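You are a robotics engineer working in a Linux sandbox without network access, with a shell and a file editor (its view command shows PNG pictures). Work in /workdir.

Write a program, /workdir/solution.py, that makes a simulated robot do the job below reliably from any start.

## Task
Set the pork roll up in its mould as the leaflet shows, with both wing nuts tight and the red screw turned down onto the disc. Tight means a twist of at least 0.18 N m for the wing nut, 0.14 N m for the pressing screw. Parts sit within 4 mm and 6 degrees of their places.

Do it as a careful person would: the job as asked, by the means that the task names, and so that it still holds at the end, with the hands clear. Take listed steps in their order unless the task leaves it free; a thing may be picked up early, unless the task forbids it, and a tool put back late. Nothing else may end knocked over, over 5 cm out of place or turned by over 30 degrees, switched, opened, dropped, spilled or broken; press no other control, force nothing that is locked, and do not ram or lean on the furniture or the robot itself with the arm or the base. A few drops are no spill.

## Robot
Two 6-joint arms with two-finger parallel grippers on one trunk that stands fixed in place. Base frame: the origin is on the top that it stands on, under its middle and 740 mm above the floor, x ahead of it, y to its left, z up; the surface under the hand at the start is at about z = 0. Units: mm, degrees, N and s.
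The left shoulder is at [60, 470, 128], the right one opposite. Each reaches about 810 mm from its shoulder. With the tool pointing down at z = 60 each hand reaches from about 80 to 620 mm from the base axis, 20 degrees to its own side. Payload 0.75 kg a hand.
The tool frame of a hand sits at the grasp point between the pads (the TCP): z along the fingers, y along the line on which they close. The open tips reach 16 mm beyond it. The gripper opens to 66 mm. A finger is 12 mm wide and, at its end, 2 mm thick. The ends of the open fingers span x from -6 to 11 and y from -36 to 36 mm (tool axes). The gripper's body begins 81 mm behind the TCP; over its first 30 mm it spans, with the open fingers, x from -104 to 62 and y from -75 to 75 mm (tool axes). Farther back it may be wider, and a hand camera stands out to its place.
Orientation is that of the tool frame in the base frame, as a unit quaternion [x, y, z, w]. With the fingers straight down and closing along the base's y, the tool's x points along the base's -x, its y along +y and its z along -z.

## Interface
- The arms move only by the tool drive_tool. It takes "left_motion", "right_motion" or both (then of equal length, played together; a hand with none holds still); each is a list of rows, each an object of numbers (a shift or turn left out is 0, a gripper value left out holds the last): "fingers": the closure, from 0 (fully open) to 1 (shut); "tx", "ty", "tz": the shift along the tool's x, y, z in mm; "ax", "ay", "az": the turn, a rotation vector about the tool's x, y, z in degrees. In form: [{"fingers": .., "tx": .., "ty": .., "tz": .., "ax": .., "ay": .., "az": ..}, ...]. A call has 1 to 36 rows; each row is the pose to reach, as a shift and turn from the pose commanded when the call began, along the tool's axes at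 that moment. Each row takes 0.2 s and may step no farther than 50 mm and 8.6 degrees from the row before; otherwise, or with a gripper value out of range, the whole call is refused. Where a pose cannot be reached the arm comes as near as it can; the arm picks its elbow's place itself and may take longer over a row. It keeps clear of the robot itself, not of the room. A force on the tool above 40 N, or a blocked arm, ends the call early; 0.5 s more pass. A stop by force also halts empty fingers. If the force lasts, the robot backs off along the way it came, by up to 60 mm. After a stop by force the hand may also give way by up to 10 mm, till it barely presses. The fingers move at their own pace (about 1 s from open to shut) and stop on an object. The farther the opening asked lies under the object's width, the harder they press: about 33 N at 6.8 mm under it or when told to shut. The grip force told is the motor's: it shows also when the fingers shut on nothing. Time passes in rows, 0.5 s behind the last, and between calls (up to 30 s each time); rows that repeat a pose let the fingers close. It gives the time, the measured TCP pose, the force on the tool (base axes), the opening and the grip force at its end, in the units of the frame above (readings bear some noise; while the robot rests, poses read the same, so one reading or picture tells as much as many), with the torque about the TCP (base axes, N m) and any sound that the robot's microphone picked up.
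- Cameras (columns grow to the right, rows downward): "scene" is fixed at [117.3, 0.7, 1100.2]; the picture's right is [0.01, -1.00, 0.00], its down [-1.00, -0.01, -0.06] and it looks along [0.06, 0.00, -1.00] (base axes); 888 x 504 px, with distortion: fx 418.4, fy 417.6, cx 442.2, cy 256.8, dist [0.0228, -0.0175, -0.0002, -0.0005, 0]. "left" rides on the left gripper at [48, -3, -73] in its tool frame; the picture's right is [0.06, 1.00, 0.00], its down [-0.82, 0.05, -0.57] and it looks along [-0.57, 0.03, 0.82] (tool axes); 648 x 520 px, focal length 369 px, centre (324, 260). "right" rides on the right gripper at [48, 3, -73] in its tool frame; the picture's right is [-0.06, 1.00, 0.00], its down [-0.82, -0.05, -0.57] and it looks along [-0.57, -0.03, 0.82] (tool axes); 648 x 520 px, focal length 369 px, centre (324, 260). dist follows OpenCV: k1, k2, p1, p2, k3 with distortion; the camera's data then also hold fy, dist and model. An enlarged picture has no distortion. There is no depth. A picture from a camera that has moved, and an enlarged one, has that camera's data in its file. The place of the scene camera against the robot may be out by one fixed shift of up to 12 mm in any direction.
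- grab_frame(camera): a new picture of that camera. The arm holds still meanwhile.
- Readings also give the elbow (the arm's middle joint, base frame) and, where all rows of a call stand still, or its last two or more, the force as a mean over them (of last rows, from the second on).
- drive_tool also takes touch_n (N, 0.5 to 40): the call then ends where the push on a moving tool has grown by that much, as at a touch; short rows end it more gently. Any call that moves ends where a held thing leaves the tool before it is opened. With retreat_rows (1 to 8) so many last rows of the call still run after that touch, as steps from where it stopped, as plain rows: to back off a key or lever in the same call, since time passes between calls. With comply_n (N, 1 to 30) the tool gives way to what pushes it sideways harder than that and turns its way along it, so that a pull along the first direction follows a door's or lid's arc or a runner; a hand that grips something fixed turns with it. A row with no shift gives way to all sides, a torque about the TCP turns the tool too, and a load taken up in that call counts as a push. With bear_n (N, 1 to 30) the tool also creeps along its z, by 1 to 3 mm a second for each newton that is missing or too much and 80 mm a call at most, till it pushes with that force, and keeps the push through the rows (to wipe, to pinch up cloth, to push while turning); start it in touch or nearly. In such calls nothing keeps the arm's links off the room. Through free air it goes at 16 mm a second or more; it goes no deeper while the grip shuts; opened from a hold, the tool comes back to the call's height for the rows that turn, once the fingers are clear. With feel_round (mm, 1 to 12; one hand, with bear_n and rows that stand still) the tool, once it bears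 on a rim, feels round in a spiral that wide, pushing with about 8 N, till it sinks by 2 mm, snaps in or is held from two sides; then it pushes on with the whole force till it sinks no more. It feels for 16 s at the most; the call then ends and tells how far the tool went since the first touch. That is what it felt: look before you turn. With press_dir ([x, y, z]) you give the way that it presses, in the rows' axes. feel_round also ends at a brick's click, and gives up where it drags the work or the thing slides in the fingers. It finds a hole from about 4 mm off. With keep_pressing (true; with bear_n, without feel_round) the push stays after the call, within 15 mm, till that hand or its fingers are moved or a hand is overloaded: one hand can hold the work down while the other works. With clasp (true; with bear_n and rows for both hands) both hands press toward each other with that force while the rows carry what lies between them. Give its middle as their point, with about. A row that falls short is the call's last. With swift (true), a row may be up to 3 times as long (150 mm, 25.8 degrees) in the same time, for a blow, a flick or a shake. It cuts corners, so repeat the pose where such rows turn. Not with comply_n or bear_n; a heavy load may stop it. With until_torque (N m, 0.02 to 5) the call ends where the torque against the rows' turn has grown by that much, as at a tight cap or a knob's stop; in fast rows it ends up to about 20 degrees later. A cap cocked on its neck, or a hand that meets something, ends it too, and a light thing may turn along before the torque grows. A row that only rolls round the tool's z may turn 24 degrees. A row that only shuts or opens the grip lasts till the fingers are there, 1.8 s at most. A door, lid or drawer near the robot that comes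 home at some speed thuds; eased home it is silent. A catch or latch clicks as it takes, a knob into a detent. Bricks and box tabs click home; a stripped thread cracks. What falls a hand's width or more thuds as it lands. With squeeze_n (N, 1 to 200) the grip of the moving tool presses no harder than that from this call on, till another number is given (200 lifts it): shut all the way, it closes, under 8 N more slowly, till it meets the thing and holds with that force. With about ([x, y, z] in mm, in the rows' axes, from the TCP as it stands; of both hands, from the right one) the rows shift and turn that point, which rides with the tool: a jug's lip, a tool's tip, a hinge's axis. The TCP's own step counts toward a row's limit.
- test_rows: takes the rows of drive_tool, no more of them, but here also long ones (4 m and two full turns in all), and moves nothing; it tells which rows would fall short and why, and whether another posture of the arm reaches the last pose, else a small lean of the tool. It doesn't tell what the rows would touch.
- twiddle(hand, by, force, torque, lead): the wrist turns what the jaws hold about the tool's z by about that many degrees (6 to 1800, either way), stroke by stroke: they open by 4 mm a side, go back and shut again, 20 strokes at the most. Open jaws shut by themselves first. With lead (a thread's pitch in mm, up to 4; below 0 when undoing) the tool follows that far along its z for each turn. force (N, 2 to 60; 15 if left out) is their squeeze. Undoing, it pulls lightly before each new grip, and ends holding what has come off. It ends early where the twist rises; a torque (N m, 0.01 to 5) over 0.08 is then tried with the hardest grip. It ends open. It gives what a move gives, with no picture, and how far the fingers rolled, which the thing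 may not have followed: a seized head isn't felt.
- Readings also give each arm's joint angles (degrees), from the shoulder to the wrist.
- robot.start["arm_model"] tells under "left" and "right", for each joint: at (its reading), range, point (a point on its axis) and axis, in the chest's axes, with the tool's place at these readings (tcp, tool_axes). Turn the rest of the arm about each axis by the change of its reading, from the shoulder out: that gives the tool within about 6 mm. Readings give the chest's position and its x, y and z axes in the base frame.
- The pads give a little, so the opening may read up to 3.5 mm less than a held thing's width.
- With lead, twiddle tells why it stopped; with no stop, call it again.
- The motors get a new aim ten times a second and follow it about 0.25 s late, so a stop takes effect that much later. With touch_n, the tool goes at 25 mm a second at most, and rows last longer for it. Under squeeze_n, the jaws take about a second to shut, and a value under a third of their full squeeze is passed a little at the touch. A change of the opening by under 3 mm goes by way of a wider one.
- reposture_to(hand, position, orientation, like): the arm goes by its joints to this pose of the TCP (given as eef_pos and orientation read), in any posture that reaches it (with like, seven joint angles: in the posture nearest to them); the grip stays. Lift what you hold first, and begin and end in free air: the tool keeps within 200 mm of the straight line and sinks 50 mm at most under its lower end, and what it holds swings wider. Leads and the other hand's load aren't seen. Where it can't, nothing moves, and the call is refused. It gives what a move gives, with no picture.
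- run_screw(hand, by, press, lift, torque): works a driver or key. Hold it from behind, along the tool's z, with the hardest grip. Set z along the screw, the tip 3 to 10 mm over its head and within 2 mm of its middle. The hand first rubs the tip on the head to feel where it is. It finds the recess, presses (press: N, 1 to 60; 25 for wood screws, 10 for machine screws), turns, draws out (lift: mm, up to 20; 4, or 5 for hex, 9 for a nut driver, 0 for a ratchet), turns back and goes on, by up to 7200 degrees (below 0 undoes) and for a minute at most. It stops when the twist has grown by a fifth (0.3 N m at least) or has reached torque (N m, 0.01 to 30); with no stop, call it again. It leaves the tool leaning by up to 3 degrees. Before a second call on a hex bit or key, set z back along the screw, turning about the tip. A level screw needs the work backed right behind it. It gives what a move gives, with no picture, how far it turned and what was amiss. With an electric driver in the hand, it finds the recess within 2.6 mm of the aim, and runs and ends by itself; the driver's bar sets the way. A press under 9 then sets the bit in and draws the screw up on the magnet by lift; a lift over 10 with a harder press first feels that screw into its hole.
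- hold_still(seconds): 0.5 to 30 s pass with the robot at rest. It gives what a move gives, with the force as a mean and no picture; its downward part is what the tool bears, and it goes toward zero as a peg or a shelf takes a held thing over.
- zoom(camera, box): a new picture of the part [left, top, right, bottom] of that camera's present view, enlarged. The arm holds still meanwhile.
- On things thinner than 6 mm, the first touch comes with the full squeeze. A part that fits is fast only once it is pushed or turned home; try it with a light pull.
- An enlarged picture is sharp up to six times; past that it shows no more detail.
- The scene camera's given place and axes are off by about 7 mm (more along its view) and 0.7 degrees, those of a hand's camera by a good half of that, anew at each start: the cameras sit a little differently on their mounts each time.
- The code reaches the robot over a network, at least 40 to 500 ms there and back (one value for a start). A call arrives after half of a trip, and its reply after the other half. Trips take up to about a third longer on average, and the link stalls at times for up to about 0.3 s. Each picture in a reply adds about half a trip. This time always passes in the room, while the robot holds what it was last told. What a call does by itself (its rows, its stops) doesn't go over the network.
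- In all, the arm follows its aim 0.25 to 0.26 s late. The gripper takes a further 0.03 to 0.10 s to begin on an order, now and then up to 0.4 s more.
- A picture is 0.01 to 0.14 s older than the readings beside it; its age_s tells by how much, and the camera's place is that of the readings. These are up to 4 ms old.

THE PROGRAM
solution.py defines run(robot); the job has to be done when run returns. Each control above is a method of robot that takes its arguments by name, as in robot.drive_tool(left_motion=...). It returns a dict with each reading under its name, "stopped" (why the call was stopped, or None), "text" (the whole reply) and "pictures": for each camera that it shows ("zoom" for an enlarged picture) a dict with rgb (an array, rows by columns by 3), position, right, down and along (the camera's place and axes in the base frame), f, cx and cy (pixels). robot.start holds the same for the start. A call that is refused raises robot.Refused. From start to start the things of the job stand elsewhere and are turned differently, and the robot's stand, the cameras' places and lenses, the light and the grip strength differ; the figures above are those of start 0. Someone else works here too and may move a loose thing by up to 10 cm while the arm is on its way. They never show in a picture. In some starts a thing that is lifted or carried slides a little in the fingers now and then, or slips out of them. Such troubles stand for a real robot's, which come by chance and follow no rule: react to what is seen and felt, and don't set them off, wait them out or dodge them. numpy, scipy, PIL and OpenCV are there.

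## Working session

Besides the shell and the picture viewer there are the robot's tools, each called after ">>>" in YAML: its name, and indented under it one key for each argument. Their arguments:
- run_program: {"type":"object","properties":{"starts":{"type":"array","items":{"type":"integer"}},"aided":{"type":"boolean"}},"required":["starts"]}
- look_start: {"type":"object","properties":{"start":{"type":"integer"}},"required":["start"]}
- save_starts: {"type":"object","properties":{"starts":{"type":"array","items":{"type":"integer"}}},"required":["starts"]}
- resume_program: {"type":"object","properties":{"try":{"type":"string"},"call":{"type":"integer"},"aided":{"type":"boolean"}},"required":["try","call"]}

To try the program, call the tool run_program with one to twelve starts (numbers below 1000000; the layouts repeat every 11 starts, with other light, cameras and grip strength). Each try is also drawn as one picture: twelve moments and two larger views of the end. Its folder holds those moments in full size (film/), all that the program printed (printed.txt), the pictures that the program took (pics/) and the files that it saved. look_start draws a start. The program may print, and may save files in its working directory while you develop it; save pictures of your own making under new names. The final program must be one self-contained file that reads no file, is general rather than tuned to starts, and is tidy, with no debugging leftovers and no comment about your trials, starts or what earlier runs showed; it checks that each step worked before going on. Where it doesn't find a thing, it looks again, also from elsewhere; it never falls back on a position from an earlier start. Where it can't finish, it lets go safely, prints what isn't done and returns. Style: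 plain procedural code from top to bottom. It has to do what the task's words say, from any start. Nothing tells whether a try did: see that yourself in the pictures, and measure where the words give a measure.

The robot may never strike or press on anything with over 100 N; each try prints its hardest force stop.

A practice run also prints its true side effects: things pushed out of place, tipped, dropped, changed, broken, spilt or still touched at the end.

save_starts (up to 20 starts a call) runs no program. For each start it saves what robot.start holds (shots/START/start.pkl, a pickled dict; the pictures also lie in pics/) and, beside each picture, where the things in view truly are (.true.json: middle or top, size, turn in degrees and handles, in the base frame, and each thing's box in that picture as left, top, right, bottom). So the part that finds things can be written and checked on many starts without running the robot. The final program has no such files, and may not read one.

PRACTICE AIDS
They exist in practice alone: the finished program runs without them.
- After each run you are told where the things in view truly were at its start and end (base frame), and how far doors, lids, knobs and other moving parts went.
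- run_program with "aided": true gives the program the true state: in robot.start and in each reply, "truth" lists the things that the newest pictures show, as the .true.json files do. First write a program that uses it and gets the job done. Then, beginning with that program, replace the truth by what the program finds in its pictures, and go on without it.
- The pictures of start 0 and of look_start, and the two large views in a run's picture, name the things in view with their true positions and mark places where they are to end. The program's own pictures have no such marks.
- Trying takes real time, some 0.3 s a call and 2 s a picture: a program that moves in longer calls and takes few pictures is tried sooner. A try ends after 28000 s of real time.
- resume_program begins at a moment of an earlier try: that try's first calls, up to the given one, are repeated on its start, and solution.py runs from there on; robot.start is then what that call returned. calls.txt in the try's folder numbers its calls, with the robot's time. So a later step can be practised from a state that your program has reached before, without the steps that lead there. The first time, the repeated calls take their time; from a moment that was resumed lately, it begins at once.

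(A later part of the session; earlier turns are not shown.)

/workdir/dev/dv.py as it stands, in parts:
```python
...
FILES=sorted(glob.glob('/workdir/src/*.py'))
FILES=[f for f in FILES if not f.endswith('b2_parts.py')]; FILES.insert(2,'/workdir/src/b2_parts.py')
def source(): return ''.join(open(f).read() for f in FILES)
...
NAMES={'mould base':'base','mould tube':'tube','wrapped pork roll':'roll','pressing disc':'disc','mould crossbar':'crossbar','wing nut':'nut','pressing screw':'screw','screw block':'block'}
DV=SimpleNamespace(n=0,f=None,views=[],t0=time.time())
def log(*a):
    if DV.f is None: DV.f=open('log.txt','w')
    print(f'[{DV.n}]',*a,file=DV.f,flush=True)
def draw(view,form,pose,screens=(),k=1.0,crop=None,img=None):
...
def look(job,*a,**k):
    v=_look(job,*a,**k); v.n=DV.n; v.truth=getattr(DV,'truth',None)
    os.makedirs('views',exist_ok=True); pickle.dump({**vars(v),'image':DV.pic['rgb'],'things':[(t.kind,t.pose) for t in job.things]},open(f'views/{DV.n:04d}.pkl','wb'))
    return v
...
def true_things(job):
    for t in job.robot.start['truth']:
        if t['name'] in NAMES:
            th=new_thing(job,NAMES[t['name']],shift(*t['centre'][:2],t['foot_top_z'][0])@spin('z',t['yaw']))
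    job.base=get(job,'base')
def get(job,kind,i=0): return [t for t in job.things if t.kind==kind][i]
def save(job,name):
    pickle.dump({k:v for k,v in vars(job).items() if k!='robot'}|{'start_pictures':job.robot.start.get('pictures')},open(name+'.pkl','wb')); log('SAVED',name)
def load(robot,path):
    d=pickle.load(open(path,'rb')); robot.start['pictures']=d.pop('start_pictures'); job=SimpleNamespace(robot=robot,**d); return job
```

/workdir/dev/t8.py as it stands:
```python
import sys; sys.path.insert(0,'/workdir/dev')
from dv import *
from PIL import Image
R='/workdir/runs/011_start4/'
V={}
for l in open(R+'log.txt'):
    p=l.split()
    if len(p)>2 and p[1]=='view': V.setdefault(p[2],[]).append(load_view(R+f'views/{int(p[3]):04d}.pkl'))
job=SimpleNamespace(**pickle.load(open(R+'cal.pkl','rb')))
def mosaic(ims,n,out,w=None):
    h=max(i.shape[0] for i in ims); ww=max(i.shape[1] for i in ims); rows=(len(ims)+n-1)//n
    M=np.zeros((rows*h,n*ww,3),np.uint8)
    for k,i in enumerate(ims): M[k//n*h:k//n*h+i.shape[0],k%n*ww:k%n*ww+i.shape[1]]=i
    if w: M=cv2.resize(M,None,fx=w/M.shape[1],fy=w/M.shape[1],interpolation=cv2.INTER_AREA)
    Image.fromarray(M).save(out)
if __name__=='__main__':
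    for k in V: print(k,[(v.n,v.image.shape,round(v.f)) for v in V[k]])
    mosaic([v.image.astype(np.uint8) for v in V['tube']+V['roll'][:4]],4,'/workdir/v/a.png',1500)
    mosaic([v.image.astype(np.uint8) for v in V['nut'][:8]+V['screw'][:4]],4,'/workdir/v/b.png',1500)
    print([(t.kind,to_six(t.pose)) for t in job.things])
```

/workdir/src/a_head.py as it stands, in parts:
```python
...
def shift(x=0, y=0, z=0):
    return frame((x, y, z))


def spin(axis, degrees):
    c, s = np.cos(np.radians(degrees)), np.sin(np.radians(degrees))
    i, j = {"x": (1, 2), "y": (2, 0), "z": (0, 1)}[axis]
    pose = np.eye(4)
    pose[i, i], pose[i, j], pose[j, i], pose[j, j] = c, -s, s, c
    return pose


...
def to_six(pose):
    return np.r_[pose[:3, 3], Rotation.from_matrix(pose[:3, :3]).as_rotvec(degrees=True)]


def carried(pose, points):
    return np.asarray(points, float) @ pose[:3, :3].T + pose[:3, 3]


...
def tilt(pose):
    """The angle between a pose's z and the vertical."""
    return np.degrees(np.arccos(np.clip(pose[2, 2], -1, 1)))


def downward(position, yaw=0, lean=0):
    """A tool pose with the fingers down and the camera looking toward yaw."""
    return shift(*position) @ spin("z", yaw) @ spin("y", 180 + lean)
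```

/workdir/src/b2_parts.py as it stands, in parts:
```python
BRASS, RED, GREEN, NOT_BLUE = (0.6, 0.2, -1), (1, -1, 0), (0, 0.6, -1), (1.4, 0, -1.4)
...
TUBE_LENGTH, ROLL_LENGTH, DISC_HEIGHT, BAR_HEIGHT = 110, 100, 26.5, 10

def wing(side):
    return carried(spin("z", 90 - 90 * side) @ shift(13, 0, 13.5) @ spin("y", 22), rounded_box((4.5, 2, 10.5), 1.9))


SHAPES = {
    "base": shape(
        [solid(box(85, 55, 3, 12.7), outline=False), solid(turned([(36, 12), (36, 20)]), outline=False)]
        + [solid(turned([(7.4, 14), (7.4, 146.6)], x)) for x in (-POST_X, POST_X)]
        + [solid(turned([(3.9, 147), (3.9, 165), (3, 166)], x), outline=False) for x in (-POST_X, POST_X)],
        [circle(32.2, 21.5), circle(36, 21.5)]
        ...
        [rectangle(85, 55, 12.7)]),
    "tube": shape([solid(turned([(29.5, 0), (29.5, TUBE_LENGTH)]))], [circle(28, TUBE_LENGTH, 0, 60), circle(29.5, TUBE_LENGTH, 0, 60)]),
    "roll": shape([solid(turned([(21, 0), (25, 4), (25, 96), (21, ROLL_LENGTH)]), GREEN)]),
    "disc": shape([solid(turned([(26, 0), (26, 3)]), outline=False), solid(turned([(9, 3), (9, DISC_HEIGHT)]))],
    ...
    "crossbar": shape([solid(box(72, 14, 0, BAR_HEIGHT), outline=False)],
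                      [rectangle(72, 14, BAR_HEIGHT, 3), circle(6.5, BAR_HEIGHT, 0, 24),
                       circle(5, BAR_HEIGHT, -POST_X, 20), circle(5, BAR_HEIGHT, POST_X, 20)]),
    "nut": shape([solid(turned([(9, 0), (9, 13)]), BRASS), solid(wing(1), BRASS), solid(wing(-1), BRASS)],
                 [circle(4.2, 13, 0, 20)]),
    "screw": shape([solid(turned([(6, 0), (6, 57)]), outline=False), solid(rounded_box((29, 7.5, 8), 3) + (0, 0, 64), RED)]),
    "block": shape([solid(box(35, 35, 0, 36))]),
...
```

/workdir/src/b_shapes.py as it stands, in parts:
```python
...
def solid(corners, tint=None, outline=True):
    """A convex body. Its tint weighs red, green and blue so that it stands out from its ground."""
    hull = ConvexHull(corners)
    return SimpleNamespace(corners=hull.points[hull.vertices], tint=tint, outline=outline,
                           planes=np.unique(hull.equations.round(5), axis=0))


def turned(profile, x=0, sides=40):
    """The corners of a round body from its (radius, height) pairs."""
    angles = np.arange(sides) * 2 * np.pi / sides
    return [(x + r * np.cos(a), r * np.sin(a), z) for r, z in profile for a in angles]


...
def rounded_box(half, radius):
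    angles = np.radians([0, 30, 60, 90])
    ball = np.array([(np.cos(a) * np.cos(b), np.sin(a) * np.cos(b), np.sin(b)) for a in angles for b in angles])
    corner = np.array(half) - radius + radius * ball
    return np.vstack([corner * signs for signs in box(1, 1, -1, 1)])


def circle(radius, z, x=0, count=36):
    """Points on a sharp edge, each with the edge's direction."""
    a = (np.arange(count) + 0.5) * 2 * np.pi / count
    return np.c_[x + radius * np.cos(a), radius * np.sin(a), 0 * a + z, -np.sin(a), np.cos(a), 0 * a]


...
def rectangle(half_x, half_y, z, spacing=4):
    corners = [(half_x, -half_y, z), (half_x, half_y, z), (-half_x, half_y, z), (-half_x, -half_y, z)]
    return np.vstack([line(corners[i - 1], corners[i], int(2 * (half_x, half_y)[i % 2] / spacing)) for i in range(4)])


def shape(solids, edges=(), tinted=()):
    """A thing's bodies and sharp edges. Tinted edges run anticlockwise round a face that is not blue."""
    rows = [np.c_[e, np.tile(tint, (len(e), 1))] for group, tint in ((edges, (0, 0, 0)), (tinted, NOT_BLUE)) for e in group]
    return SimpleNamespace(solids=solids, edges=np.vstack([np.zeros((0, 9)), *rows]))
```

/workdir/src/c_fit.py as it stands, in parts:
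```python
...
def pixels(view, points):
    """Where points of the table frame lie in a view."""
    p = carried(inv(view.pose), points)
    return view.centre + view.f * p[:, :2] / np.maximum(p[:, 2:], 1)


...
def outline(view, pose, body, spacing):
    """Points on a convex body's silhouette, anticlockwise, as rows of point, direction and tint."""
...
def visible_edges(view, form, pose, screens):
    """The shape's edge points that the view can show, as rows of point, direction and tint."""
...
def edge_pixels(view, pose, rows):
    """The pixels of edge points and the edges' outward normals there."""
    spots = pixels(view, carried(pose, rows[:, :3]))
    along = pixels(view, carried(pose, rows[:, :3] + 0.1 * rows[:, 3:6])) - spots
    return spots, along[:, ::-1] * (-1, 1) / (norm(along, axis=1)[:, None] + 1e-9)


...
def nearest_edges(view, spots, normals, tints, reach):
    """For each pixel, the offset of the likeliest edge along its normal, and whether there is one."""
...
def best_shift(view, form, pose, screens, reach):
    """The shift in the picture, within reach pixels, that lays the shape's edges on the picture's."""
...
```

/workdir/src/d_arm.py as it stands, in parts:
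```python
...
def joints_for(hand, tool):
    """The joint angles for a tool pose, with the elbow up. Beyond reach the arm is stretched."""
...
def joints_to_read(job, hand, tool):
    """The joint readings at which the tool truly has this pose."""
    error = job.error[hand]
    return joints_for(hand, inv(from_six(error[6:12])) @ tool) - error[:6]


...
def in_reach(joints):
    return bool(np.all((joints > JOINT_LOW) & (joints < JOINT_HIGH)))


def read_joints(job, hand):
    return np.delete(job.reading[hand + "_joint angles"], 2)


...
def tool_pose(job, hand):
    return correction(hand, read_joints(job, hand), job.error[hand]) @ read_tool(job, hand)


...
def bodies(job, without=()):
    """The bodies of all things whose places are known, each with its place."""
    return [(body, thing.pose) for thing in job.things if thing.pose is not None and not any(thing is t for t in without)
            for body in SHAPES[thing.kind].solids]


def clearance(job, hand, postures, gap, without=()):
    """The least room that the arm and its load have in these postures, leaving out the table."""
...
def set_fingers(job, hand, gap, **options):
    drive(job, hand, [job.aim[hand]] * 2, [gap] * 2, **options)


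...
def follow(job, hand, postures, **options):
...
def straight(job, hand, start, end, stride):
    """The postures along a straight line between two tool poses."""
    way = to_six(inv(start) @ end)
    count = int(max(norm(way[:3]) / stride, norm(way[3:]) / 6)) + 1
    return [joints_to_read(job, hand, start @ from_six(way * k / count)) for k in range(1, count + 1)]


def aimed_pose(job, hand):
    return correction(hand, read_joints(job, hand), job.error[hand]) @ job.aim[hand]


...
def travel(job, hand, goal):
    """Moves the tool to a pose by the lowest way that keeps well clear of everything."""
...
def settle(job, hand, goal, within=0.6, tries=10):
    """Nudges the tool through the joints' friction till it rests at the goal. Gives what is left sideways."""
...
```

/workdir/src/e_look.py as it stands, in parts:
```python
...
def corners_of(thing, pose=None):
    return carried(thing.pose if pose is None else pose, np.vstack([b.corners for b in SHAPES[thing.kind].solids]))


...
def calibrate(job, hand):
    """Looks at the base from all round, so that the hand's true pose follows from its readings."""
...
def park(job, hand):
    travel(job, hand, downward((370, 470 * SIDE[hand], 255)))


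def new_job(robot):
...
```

View /workdir/v/a.png

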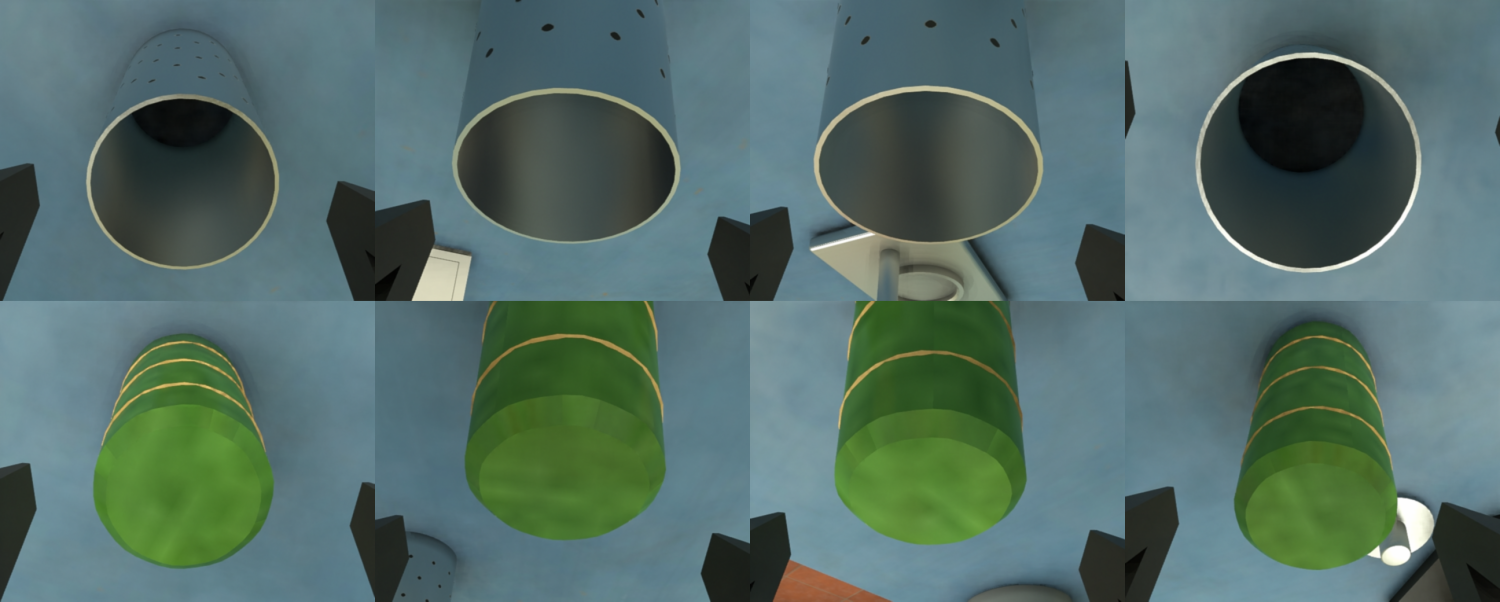

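View /workdir/v/b.png

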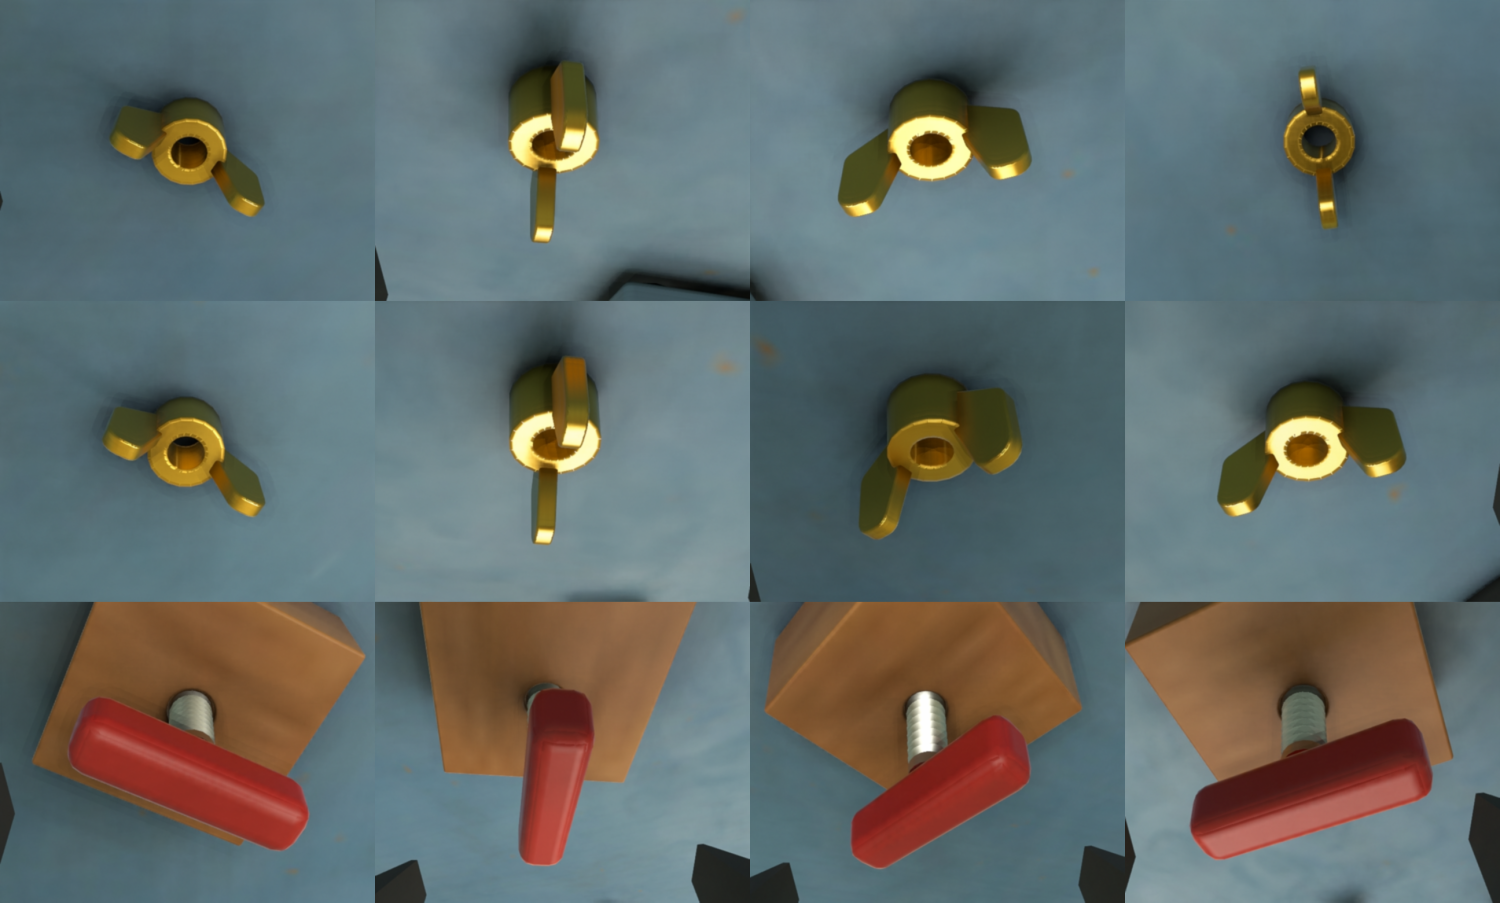

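```bash
cd /workdir; cat > dev/t9.py <<'E'
from t8 import *
from scipy.spatial import cKDTree
def wing2(side,p):
    return carried(spin("z", 90 - 90 * side) @ shift(p['wx'], 0, p['wz']) @ spin("y", p['wa']), rounded_box((p['hx'], p['hy'], p['hz']), min(p['r'],p['hy']-.05)))
B={
'tube':(lambda p:shape([solid(turned([(p['ro'], 0), (p['ro'], p['L'])]),outline=False)], [circle(p['ri'], p['L'], 0, 120), circle(p['ro'], p['L'], 0, 120)]),dict(ro=29.5,ri=28.,L=110.)),
'roll':(lambda p:shape([solid(turned([(p['rc'], 0), (p['r'], p['L']-p['zc']), (p['r'], p['zc']), (p['rc'], p['L'])]), GREEN)],[circle(p['rc'],p['L'],0,60)]),dict(r=25.,rc=21.,zc=96.,L=100.)),
'crossbar':(lambda p:shape([solid(box(p['a'], p['b'], 0, p['h']), outline=False)],[rectangle(p['a'], p['b'], p['h'], 3), circle(p['rm'], p['h'], 0, 40),circle(p['rs'], p['h'], -56, 40), circle(p['rs'], p['h'], 56, 40)]),dict(a=72.,b=14.,h=10.,rm=6.5,rs=5.)),
'nut':(lambda p:shape([solid(turned([(p['R']-.5, 0),(p['R'], .5), (p['R'], p['H']-.5),(p['R']-.5, p['H'])]), BRASS), solid(wing2(1,p), BRASS), solid(wing2(-1,p), BRASS)],[circle(p['ri'], p['H'], 0, 30)]),dict(R=8.5,H=12.,ri=4.2,wx=13.,wz=14.5,wa=25.,hx=4.5,hy=1.7,hz=9.,r=1.5)),
'screw':(lambda p:shape([solid(turned([(p['rs'], 0), (p['rs'], 57)]), outline=False), solid(rounded_box((p['a'], p['b'], p['c']), p['r']) + (0, 0, p['z']), RED)]),dict(rs=6.,a=29.,b=7.5,c=8.,r=3.,z=64.)),
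}
def solve(kind,groups,p0=None,free=None):
    build,p=B[kind]; p=dict(p0 or p); keys=free or list(p)
    poses=[g[0] for g in groups]
    x=np.r_[[p[k] for k in keys],np.zeros(3*len(groups)),np.zeros(3*sum(len(g[1]) for g in groups))]; x0=x.copy()
    def unpack(x):
        q=dict(p,**dict(zip(keys,x))); o=len(keys); out=[]; k=o+3*len(groups)
        for i,(P,vs) in enumerate(groups):
            a=x[o+3*i:o+3*i+3]
            for v in vs:
                out.append((v,shift(*x[k:k+3])@shift(a[0],a[1])@P@spin('z',a[2]))); k+=3
        return q,out
    for reach in(14,10,7,5,3,2,2):
        q,out=unpack(x); form=build(q); T=[]
        for v,P in out:
            rows=visible_edges(v,form,P,[]); u,n=edge_pixels(v,P,rows); d,f=nearest_edges(v,u,n,rows[:,6:],reach); T.append((u+d[:,None]*n)[f])
        def res(x):
            q,out=unpack(x); form=build(q); r=[]
            for (v,P),t in zip(out,T):
                rows=np.vstack([form.edges]+[outline(v,P,b,2) for b in form.solids if b.outline]); u,n=edge_pixels(v,P,rows)
                _,i=cKDTree(u).query(t); r.append(((t-u[i])*n[i]).sum(1))
            return np.r_[np.concatenate(r),(x[:len(keys)]-x0[:len(keys)])*.3,x[len(keys)+3*len(groups):]*8]
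        for it in range(3):
            r=res(x); J=np.array([(res(x+.05*e)-r)/.05 for e in np.eye(len(x))]).T; w=1/(1+(r/(.4*reach))**2); w[-(len(x)-3*len(groups)):]=1
            J=np.clip(J,-15,15)
            x=x-np.linalg.solve(J.T@(J*w[:,None])+np.eye(len(x))*.5,J.T@(w*r))
    q,out=unpack(x); print(kind,{k:round(v,2) for k,v in q.items()},x[len(keys):],np.median(abs(r)))
    return q,[draw(v,build(q),P,crop=420) for v,P in out]
if __name__=='__main__':
    kind=sys.argv[1]
    th=[t for t in job.things if t.kind==kind]
    groups=[(t.pose,V[kind]) for t in th] if kind!='nut' else [(th[0].pose,V[kind][:4]),(th[1].pose,V[kind][4:])]
    q,ims=solve(kind,groups); mosaic(ims[:8],4,f'/workdir/v/{kind}.png',1400)
E
cd dev; (python3 t9.py tube; python3 t9.py roll; python3 t9.py crossbar) & (python3 t9.py nut; python3 t9.py screw); wait
```

```text
tube {'ro': np.float64(29.52), 'ri': np.float64(28.28), 'L': np.float64(109.86)} [-0.48  0.52  1.76 -0.27  0.12  0.13  0.37  0.34 -0.32 -0.11 -0.01 -0.24  0.01 -0.44  0.42] 0.2893623116378924
roll {'r': np.float64(25.08), 'rc': np.float64(21.0), 'zc': np.float64(95.93), 'L': np.float64(100.08)} [-0.29  0.36 -0.09  0.04  0.25  0.14 -0.05  0.27 -0.12  0.13 -0.3  -0.38 -0.22  0.15  0.35  0.09 -0.36 -0.14] 0.46407189997389037
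crossbar {'a': np.float64(71.95), 'b': np.float64(13.81), 'h': np.float64(9.8), 'rm': np.float64(6.76), 'rs': np.float64(4.94)} [ 0.17  0.45  0.21 -0.13 -0.26  0.07  0.07 -0.04 -0.11 -0.34  0.37 -0.15  0.4  -0.08  0.18] 0.27674367601324773
nut {'R': np.float64(8.98), 'H': np.float64(12.43), 'ri': np.float64(4.38), 'wx': np.float64(12.68), 'wz': np.float64(14.74), 'wa': np.float64(21.14), 'hx': np.float64(4.35), 'hy': np.float64(2.1), 'hz': np.float64(9.9), 'r': np.float64(1.49)} [ 1.21  0.25 -0.23  0.93 -0.32  0.19 -0.17  0.26  0.01 -0.17 -0.01  0.03 -0.08 -0.26 -0.09  0.42  0.01 -0.06 -0.4   0.14 -0.12  0.08 -0.11 -0.04 -0.04  0.64 -0.24  0.08 -0.4  -0.06  0.27 -0.27  0.04] 0.49943988153445074
screw {'rs': np.float64(6.0), 'a': np.float64(28.82), 'b': np.float64(7.25), 'c': np.float64(8.79), 'r': np.float64(4.5), 'z': np.float64(63.31)} [ 0.67  0.04  0.32  0.27  0.41 -0.1  -0.21 -0.12  0.19  0.11  0.2  -0.06 -0.35 -0.26 -0.04  0.19 -0.22  0.01] 0.4160817143734217
```

View /workdir/v/nut.png

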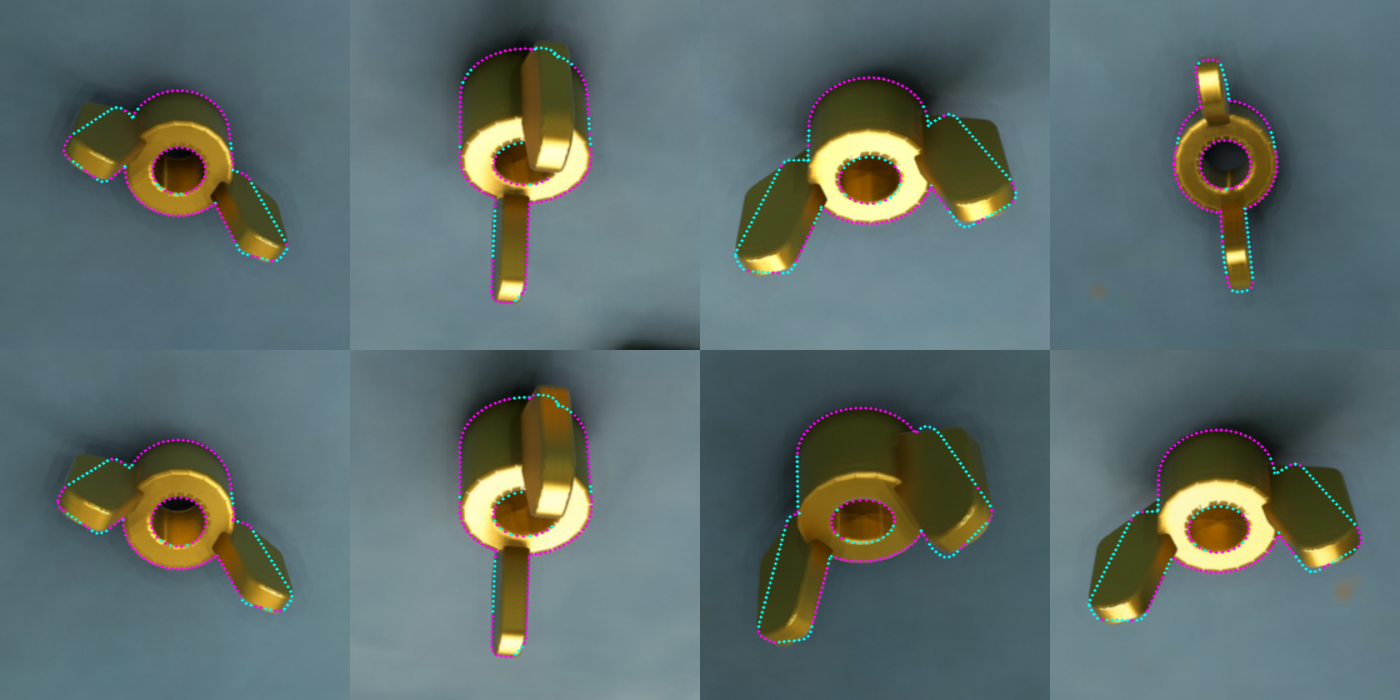

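```bash
cd /workdir; python3 -c "
from PIL import Image
import numpy as np
a=[np.array(Image.open(f'v/{k}.png'))[:350] for k in ('screw','crossbar')]
Image.fromarray(np.vstack(a)).save('v/a.png')"
```

```text
(no output)
```

View /workdir/v/a.png

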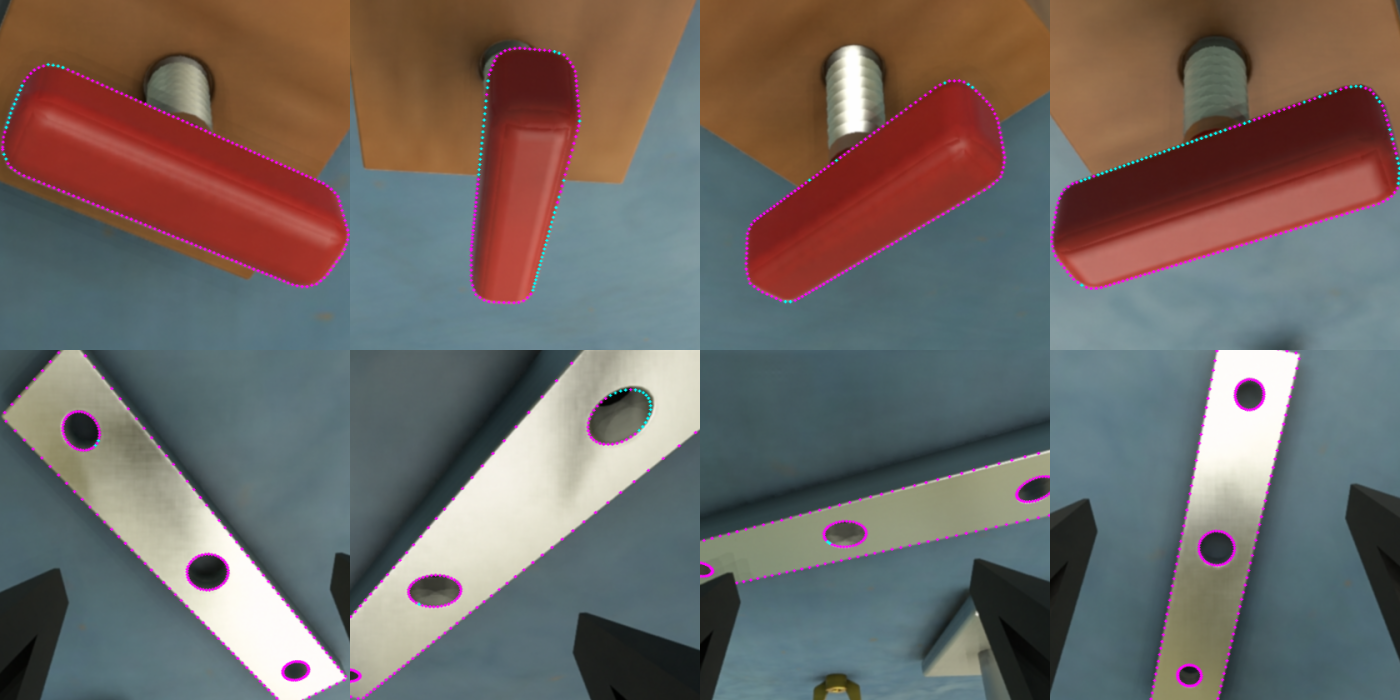

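```bash
cd /workdir/dev; cat > t10.py <<'E'
from t9 import *
def w3(side,p):
    pts=[(6.5,p['z0']),(p['x1'],p['z1']),(p['x2'],p['z2']),(p['x3'],p['z3']),(p['x4'],12.)]
    r=1.3
    return [(side*(x+r*np.cos(a)),y,z+r*np.sin(a)) for x,z in pts for a in np.arange(12)*np.pi/6 for y in(-p['hy'],p['hy'])]
B['nut']=(lambda p:shape([solid(turned([(p['R']-.5, 0),(p['R'], .5), (p['R'], p['H']-.5),(p['R']-.5, p['H'])]), BRASS), solid(w3(1,p), BRASS), solid(w3(-1,p), BRASS)],[circle(p['ri'], p['H'], 0, 30)]),dict(R=9,H=12.,ri=4.4,z0=3.,x1=18.,z1=11.,x2=18.5,z2=21.,x3=15.,z3=22.7,x4=8.,hy=1.7))
th=[t for t in job.things if t.kind=='nut']
q,ims=solve('nut',[(th[0].pose,V['nut'][:4]),(th[1].pose,V['nut'][4:])]); mosaic(ims[:8],4,f'/workdir/v/nut.png',1400)
E
python3 t10.py
```

```text
nut {'R': np.float64(8.97), 'H': np.float64(12.44), 'ri': np.float64(4.38), 'z0': np.float64(3.73), 'x1': np.float64(17.66), 'z1': np.float64(10.25), 'x2': np.float64(17.99), 'z2': np.float64(21.98), 'x3': np.float64(13.23), 'z3': np.float64(22.83), 'x4': np.float64(8.62), 'hy': np.float64(1.87)} [ 1.22  0.27 -0.08  0.93 -0.34  0.32 -0.17  0.29 -0.08 -0.18 -0.02  0.02 -0.03 -0.27 -0.04  0.38 -0.01 -0.05 -0.41  0.19 -0.16  0.09 -0.12 -0.02 -0.05  0.55 -0.22  0.13 -0.36 -0.05  0.24 -0.26  0.05] 0.4383572947930229
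```

View /workdir/v/nut.png

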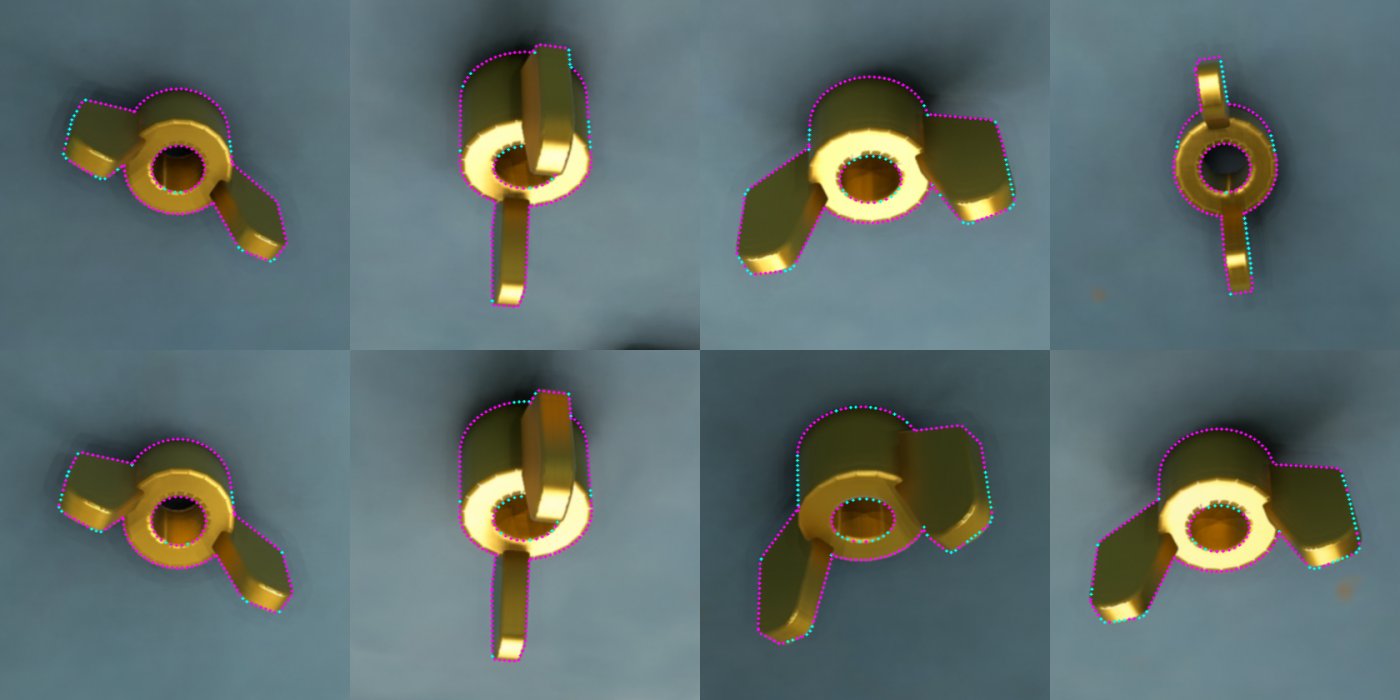

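```bash
cd /workdir; python3 - <<'E'
s=open('src/b2_parts.py').read()
a=s.index('def wing(side)'); b=s.index('SHAPES = {')
s=s[:a]+'''def wing(side):
    rim = [(7, 2.6), (18.2, 9.1), (19, 10.3), (19.3, 22), (18.2, 23.3), (13.2, 24.1), (12.1, 23.4), (7, 11.6)]
    return [(side * x, y, z) for x, z in rim for y in (-1.8, 1.8)]


'''+s[b:]
s=s.replace('circle(28, TUBE_LENGTH, 0, 60)','circle(28.25, TUBE_LENGTH, 0, 60)')
s=s.replace('[rectangle(72, 14, BAR_HEIGHT, 3), circle(6.5, BAR_HEIGHT, 0, 24),','[rectangle(71.95, 13.85, BAR_HEIGHT, 3), circle(6.75, BAR_HEIGHT, 0, 24),')
s=s.replace('turned([(9, 0), (9, 13)]), BRASS','turned([(8.5, 0), (9, 0.5), (9, 11.9), (8.5, 12.4)]), BRASS').replace('[circle(4.2, 13, 0, 20)]','[circle(4.4, 12.4, 0, 20)]')
s=s.replace('rounded_box((29, 7.5, 8), 3) + (0, 0, 64)','rounded_box((28.85, 7.25, 8.75), 4.5) + (0, 0, 63.3)')
s=s.replace('(21, ROLL_LENGTH)]), GREEN)]),','(21, ROLL_LENGTH)]), GREEN)], [circle(21, ROLL_LENGTH)]),')
open('src/b2_parts.py','w').write(s)
E
python3 - <<'E'
import json,glob
d=json.load(open(glob.glob('/workdir/shots/4/pics/*scene.true.json')[0]))
for t in (d if isinstance(d,list) else d.get('things',d)): print(t)
E
sed -n 1,30p runs/011_start4/calls.txt | cut -c1-200; ls runs/011_start4 runs | head -40; grep -h -i twiddle -A6 runs/*/printed.txt | head -30
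```

```text
{'name': 'mould tube', 'centre': [348.0, 158.0, 55.0], 'size': [59.0, 59.0, 110.0], 'yaw': -122.0, 'tilt': 0, 'foot_top_z': [0.0, 110.0], 'box': [365, 220, 393, 254]}
{'name': 'wrapped pork roll', 'centre': [145.0, 249.0, 50.0], 'size': [50.0, 50.0, 100.0], 'yaw': -92.0, 'tilt': 0, 'foot_top_z': [0.0, 100.0], 'box': [368, 314, 394, 338]}
{'name': 'pressing disc', 'centre': [139.0, 352.0, 13.0], 'size': [52.0, 52.0, 26.0], 'yaw': -75.0, 'tilt': 0, 'foot_top_z': [0.0, 27.0], 'box': [338, 339, 359, 361]}
{'name': 'mould crossbar', 'centre': [131.0, -204.0, 5.0], 'size': [144.0, 28.0, 10.0], 'yaw': -70.0, 'tilt': 0, 'foot_top_z': [0.0, 10.0], 'box': [520, 226, 563, 273]}
{'name': 'wing nut', 'centre': [339.0, -206.0, 12.0], 'size': [39.0, 18.0, 24.0], 'yaw': -81.0, 'tilt': 0, 'foot_top_z': [0.0, 24.0], 'box': [497, 178, 508, 188]}
{'name': 'wing nut', 'centre': [200.0, -354.0, 12.0], 'size': [39.0, 18.0, 24.0], 'yaw': -83.0, 'tilt': 0, 'foot_top_z': [0.0, 24.0], 'box': [571, 196, 583, 206]}
{'name': 'pressing screw', 'centre': [314.0, -455.0, 44.0], 'size': [58.0, 15.0, 72.0], 'yaw': -117.0, 'tilt': 0, 'foot_top_z': [8.0, 80.0], 'box': [580, 136, 604, 150]}
{'name': 'mould base', 'centre': [240.0, -60.0, 83.0], 'size': [170.0, 110.0, 166.0], 'yaw': -90.0, 'tilt': 0, 'foot_top_z': [0.0, 166.0], 'box': [436, 207, 511, 272]}
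{'name': 'screw block', 'centre': [314.0, -455.0, 18.0], 'size': [70.0, 70.0, 36.0], 'yaw': -117.0, 'tilt': 0, 'foot_top_z': [0.0, 36.0], 'box': [570, 135, 603, 164]}
{'name': 'leaflet', 'centre': [698.0, -21.0, 133.0], 'size': [420.0, 193.0, 265.0], 'yaw': -85.0, 'tilt': 0, 'foot_top_z': [0.0, 265.0], 'box': [272, -5, 462, 174]}
1 3.9 s drive_tool
2 7.0 s drive_tool
3 11.0 s drive_tool
4 11.1 s grab_frame
5 14.8 s drive_tool
6 14.9 s grab_frame
7 18.0 s drive_tool
8 18.1 s zoom
9 21.6 s drive_tool
10 21.6 s zoom
11 25.3 s drive_tool
12 25.3 s zoom
13 30.2 s drive_tool
14 30.3 s zoom
15 34.4 s drive_tool
16 34.5 s zoom
17 38.1 s drive_tool
18 38.2 s zoom
19 41.9 s drive_tool
20 42.0 s zoom
21 49.3 s drive_tool
22 49.4 s zoom
23 53.2 s drive_tool
24 53.3 s zoom
25 57.8 s drive_tool
26 57.9 s zoom
27 62.3 s drive_tool
28 62.4 s zoom
29 70.6 s drive_tool
30 70.6 s zoom
runs:
002_start0
003_start0
004_start0
005_start0
006_start0
006_start4
006_start6
007_start0
008_start0
008_start4
008_start6
009_start1
010_start1
011_start4

runs/011_start4:
cal.pkl
calls.txt
film
film.png
log.txt
pics
printed.txt
solution.py
views
```

```bash
cd /workdir; cat > src/f_handle.py <<'E'
# ---------------------------------------------------------------- choosing grips

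def grip_of(height, width, gap, pad, squeeze):
    """How a part is gripped: the fingertips' height over its foot, its width there, the opening
    for coming and going, the place along the tool's x that meets its axis, and the squeeze."""
    return SimpleNamespace(height=height, width=width, gap=gap, pad=pad, squeeze=squeeze)


GRIPS = {"tube": grip_of(90, 59, 66, 3.4, 200), "roll": grip_of(87, 50, 66, 3.4, 200), "disc": grip_of(11, 18, 42, 3.4, 200),
         "crossbar": grip_of(2, 28, 50, 3.4, 200), "nut": grip_of(3, 18, 36, 1.5, 200), "screw": grip_of(58, 14.5, 36, 1.5, 200)}
ROUND = ("tube", "roll", "disc")
ANY_WAY, TWO_WAYS = range(0, 360, 15), (0, 180)


def grip_pose(kind, lean=0):
    """The tool's pose in the frame of a part that it holds."""
    return downward((0, 0, GRIPS[kind].height), 0, lean) @ shift(-GRIPS[kind].pad, 0, -TIP)


def strain(job, hand, poses, gap, without=()):
    """How awkward these tool poses are for an arm: near its joints' ends or near other things."""
    postures = np.array([joints_to_read(job, hand, pose) for pose in poses])
    if not in_reach(postures):
        return np.inf
    room = clearance(job, hand, postures, gap, without)
    near_ends = np.maximum(0, 15 - np.minimum(postures - JOINT_LOW, JOINT_HIGH - postures)).max()
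    return np.inf if room < 3 else max(0, 22 - room) ** 2 / 10 + near_ends + abs(postures[:, [3, 5]]).max(axis=0) @ (0.05, 0.02)


def easiest_turn(job, hand, thing, pose, grip, turns, rises):
    """The turn of a part about its axis at which the tool best reaches it, as (strain, turned pose)."""
    poses = [pose @ spin("z", turn) for turn in turns]
    return min(((strain(job, hand, [shift(z=rise) @ p @ grip for rise in rises], GRIPS[thing.kind].gap, [thing]), p) for p in poses),
               key=lambda option: option[0])


# ---------------------------------------------------------------- taking and putting

def measure(job, hand, thing, reach=60):
    """Measures a standing part's place from where the hand is. Tells whether it was made out."""
    form, screens = SHAPES[thing.kind], bodies(job, [thing])
    view = look(job, hand, corners_of(thing), 40)
    top = np.array([0, 0, GRIPS[thing.kind].height])
    by = best_shift(view, form, thing.pose, screens, reach)
    spot = pixels(view, carried(thing.pose, [top]))[0] + by
    pose = shift(*(on_level(view, spot, carried(thing.pose, top)[2]) - carried(thing.pose, top))) @ thing.pose
    result = fit([view], form, pose, [8, 8, 0.3, 0.05, 0.05, 0.01 if thing.kind in ROUND else 10], screens, (14, 10, 7, 5, 3, 2))
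    note(job, "measure", thing, view, result, screens)
    if result.share > 0.5:
        thing.pose = result.pose
    return result.share > 0.5


def on_level(view, spot, height):
    """Where the ray through a pixel meets a level."""
    ray = view.pose[:3, :3] @ np.r_[(spot - view.centre) / view.f, 1]
    return view.pose[:3, 3] + ray * (height - view.pose[2, 3]) / ray[2]


def measure_in_hand(job, hand):
    """Measures how the held part sits in the fingers. Tells whether it was made out."""
    thing = job.held[hand]
    pose = tool_pose(job, hand) @ thing.in_hand
    view = look(job, hand, corners_of(thing, pose), 30)
    pivot = inv(thing.in_hand) @ shift(3, 0, TIP - 3)
    result = fit([view], SHAPES[thing.kind], pose, [2, 1, 2, 1, 3, 0.01 if thing.kind in ROUND else 1], [], (14, 10, 7, 5, 3, 2), pivot)
    note(job, "in hand", thing, view, result, [], pose @ pivot, pivot)
    if result.share > 0.5:
        thing.in_hand = inv(view.tool) @ result.pose
    return result.share > 0.5


def glide(job, hand, goal, stride=5, **options):
    """Moves the tool straight and slowly, leading each joint by its play. Gives the reason if it stopped early."""
    postures = np.array([joints_for(hand, job.aim[hand])] + straight(job, hand, aimed_pose(job, hand), goal, stride))
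    led = postures[1:] + JOINT_PLAY * np.tanh(np.diff(postures, axis=0) * (len(postures) - 1) / 0.15)
    return follow(job, hand, [*led, led[-1], postures[-1]], **options)


def note(*a):
    pass
E
cat >> dev/dv.py <<'E'
from PIL import Image
def note(job,what,thing,view,result,screens,ref=None,pivot=np.eye(4)):
    ref=thing.pose if ref is None else ref
    log(what,thing.kind,'view',view.n,'share %.2f'%result.share,result.count,'moved',to_six(inv(ref)@result.pose@pivot),'at',result.pose[:3,3],'tilt %.2f'%tilt(result.pose))
    os.makedirs('fits',exist_ok=True); Image.fromarray(draw(view,SHAPES[thing.kind],result.pose,screens)).save(f'fits/{view.n:04d}_{thing.kind}.png')
def state(job,h,goal=None,tag=''):
    r=job.reading; T=tool_pose(job,h)
    log(tag,h,'pos',T[:3,3],'' if goal is None else f'off {T[:3,3]-goal[:3,3]} {to_six(inv(goal)@T)[3:]}','F',np.array(r[h+'_wrist_force']),'T',np.array(r[h+'_ft_torque']),'open',r[h+'_opening'],r[h+'_grasp_force'],'q6',read_joints(job,h)[5])
def snap(job,cam,name,points=None,most=3):
    v=look(job,cam,points,most=most); os.makedirs('fits',exist_ok=True); Image.fromarray(DV.pic['rgb']).save(f'fits/{v.n:04d}_{name}.png'); 
    if DV.truth: log('truth',[(t['name'],t['centre'],t['yaw'],t['tilt']) for t in DV.truth if t['name'] in NAMES])
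    return v
E
cat > solution.py <<'E'
import sys; sys.path.insert(0,'/workdir/dev')
from dv import *
def take(job,h,th,lean):
    g=grip_pose(th.kind,lean); G=GRIPS[th.kind]; top=corners_of(th)[:,2].max()-th.pose[2,3]; over=top-G.height
    c,p=easiest_turn(job,h,th,th.pose,g,ANY_WAY if th.kind in ROUND else TWO_WAYS,(0,over+30)); log('pick',th.kind,c); th.pose=p
    set_fingers(job,h,G.gap)
    travel(job,h,shift(z=over+25)@th.pose@g); measure(job,h,th)
    goal=shift(z=over+4)@th.pose@g; glide(job,h,goal); state(job,h,goal,'glided'); n=DV.n; settle(job,h,goal); state(job,h,goal,f'settled {DV.n-n}')
    measure(job,h,th,10)
    goal=th.pose@g; glide(job,h,goal); state(job,h,goal,'down')
    set_fingers(job,h,0); state(job,h,goal,'shut')
    th.in_hand=inv(tool_pose(job,h))@th.pose; job.held[h]=th
    measure_in_hand(job,h)
    goal=shift(z=30)@goal; glide(job,h,goal,8); state(job,h,goal,'lifted'); measure_in_hand(job,h)
def put(job,h,seat,mouth):
    th=job.held[h]; G=GRIPS[th.kind]
    c,p=easiest_turn(job,h,th,job.base.pose@seat,inv(th.in_hand),ANY_WAY if th.kind!='crossbar' else TWO_WAYS,(0,mouth+10)); log('put',c)
    seat=inv(job.base.pose)@p
    travel(job,h,shift(z=mouth+12)@p@inv(th.in_hand)); measure_in_hand(job,h)
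    v=look(job,h); scr=bodies(job,[job.base,th])+[(b,v.tool@th.in_hand) for b in SHAPES[th.kind].solids]
    r=fit([v],SHAPES['base'],job.base.pose,[2,2,1,.2,.2,.3],scr,(5,3,2)); note(job,'base',job.base,v,r,scr)
    p=r.pose@seat
    goal=shift(z=mouth+3)@p@inv(th.in_hand); glide(job,h,goal); state(job,h,goal,'glided'); n=DV.n; settle(job,h,goal); state(job,h,goal,f'settled {DV.n-n}')
    goal=p@inv(th.in_hand); glide(job,h,goal,3); state(job,h,goal,'down')
    measure_in_hand(job,h)
    set_fingers(job,h,G.gap); state(job,h,goal,'open'); job.held[h]=None; th.pose=p
    glide(job,h,shift(z=40)@goal,8); 
def run(robot):
    job=new_job(robot); true_things(job)
    for h in HANDS: park(job,h)
    for h in HANDS[::-1]:
        calibrate(job,h); log(h,len(job.sightings[h]),job.error[h])
        if h=='right': park(job,h)
    save(job,'cal')
    for kind,seat,mouth in(('tube',14,8),('roll',37,87),('disc',115,9)):
        th=get(job,kind); take(job,'left',th,0); put(job,'left',shift(z=seat),mouth)
        if kind=='roll': th.pose=job.base.pose@shift(z=14)
        snap(job,'left','after'); save(job,kind)
E

```

```text
(no output)
```

>>> run_program:
  starts: [0]
  aided: true

```text
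start 0: the program ran to its end; ended at 222 s after 119 calls; force stops 0; side effects: none; picture: runs/012_start0/film.png
truly, at the start (base frame, mm): mould tube middle [361.0, 149.0, 55.0], turned -126.0 degrees; wrapped pork roll middle [143.0, 337.0, 50.0], turned -74.0 degrees; pressing disc middle [248.0, 297.0, 13.0], turned -60.0 degrees; mould crossbar middle [333.0, -76.0, 5.0], turned -85.0 degrees; wing nut middle [251.0, -142.0, 12.0], turned -112.0 degrees; wing nut middle [162.0, -237.0, 12.0], turned -79.0 degrees; pressing screw middle [193.0, -375.0, 44.0], turned -128.0 degrees; mould base middle [240.0, 40.0, 83.0], turned -90.0 degrees; screw block middle [193.0, -375.0, 18.0], turned -128.0 degrees; leaflet middle [706.0, -51.0, 133.0], turned -91.0 degrees
truly, at the end (base frame, mm): mould tube middle [239.0, 39.0, 70.0], turned -162.0 degrees; wrapped pork roll middle [240.0, 38.0, 65.0], turned -104.0 degrees; pressing disc middle [240.0, 40.0, 128.0], turned -104.0 degrees; mould crossbar middle [333.0, -76.0, 5.0], turned -85.0 degrees; wing nut middle [251.0, -142.0, 12.0], turned -112.0 degrees; wing nut middle [162.0, -237.0, 12.0], turned -79.0 degrees; pressing screw middle [193.0, -375.0, 44.0], turned -128.0 degrees; mould base middle [240.0, 40.0, 83.0], turned -90.0 degrees; screw block middle [193.0, -375.0, 18.0], turned -128.0 degrees
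```

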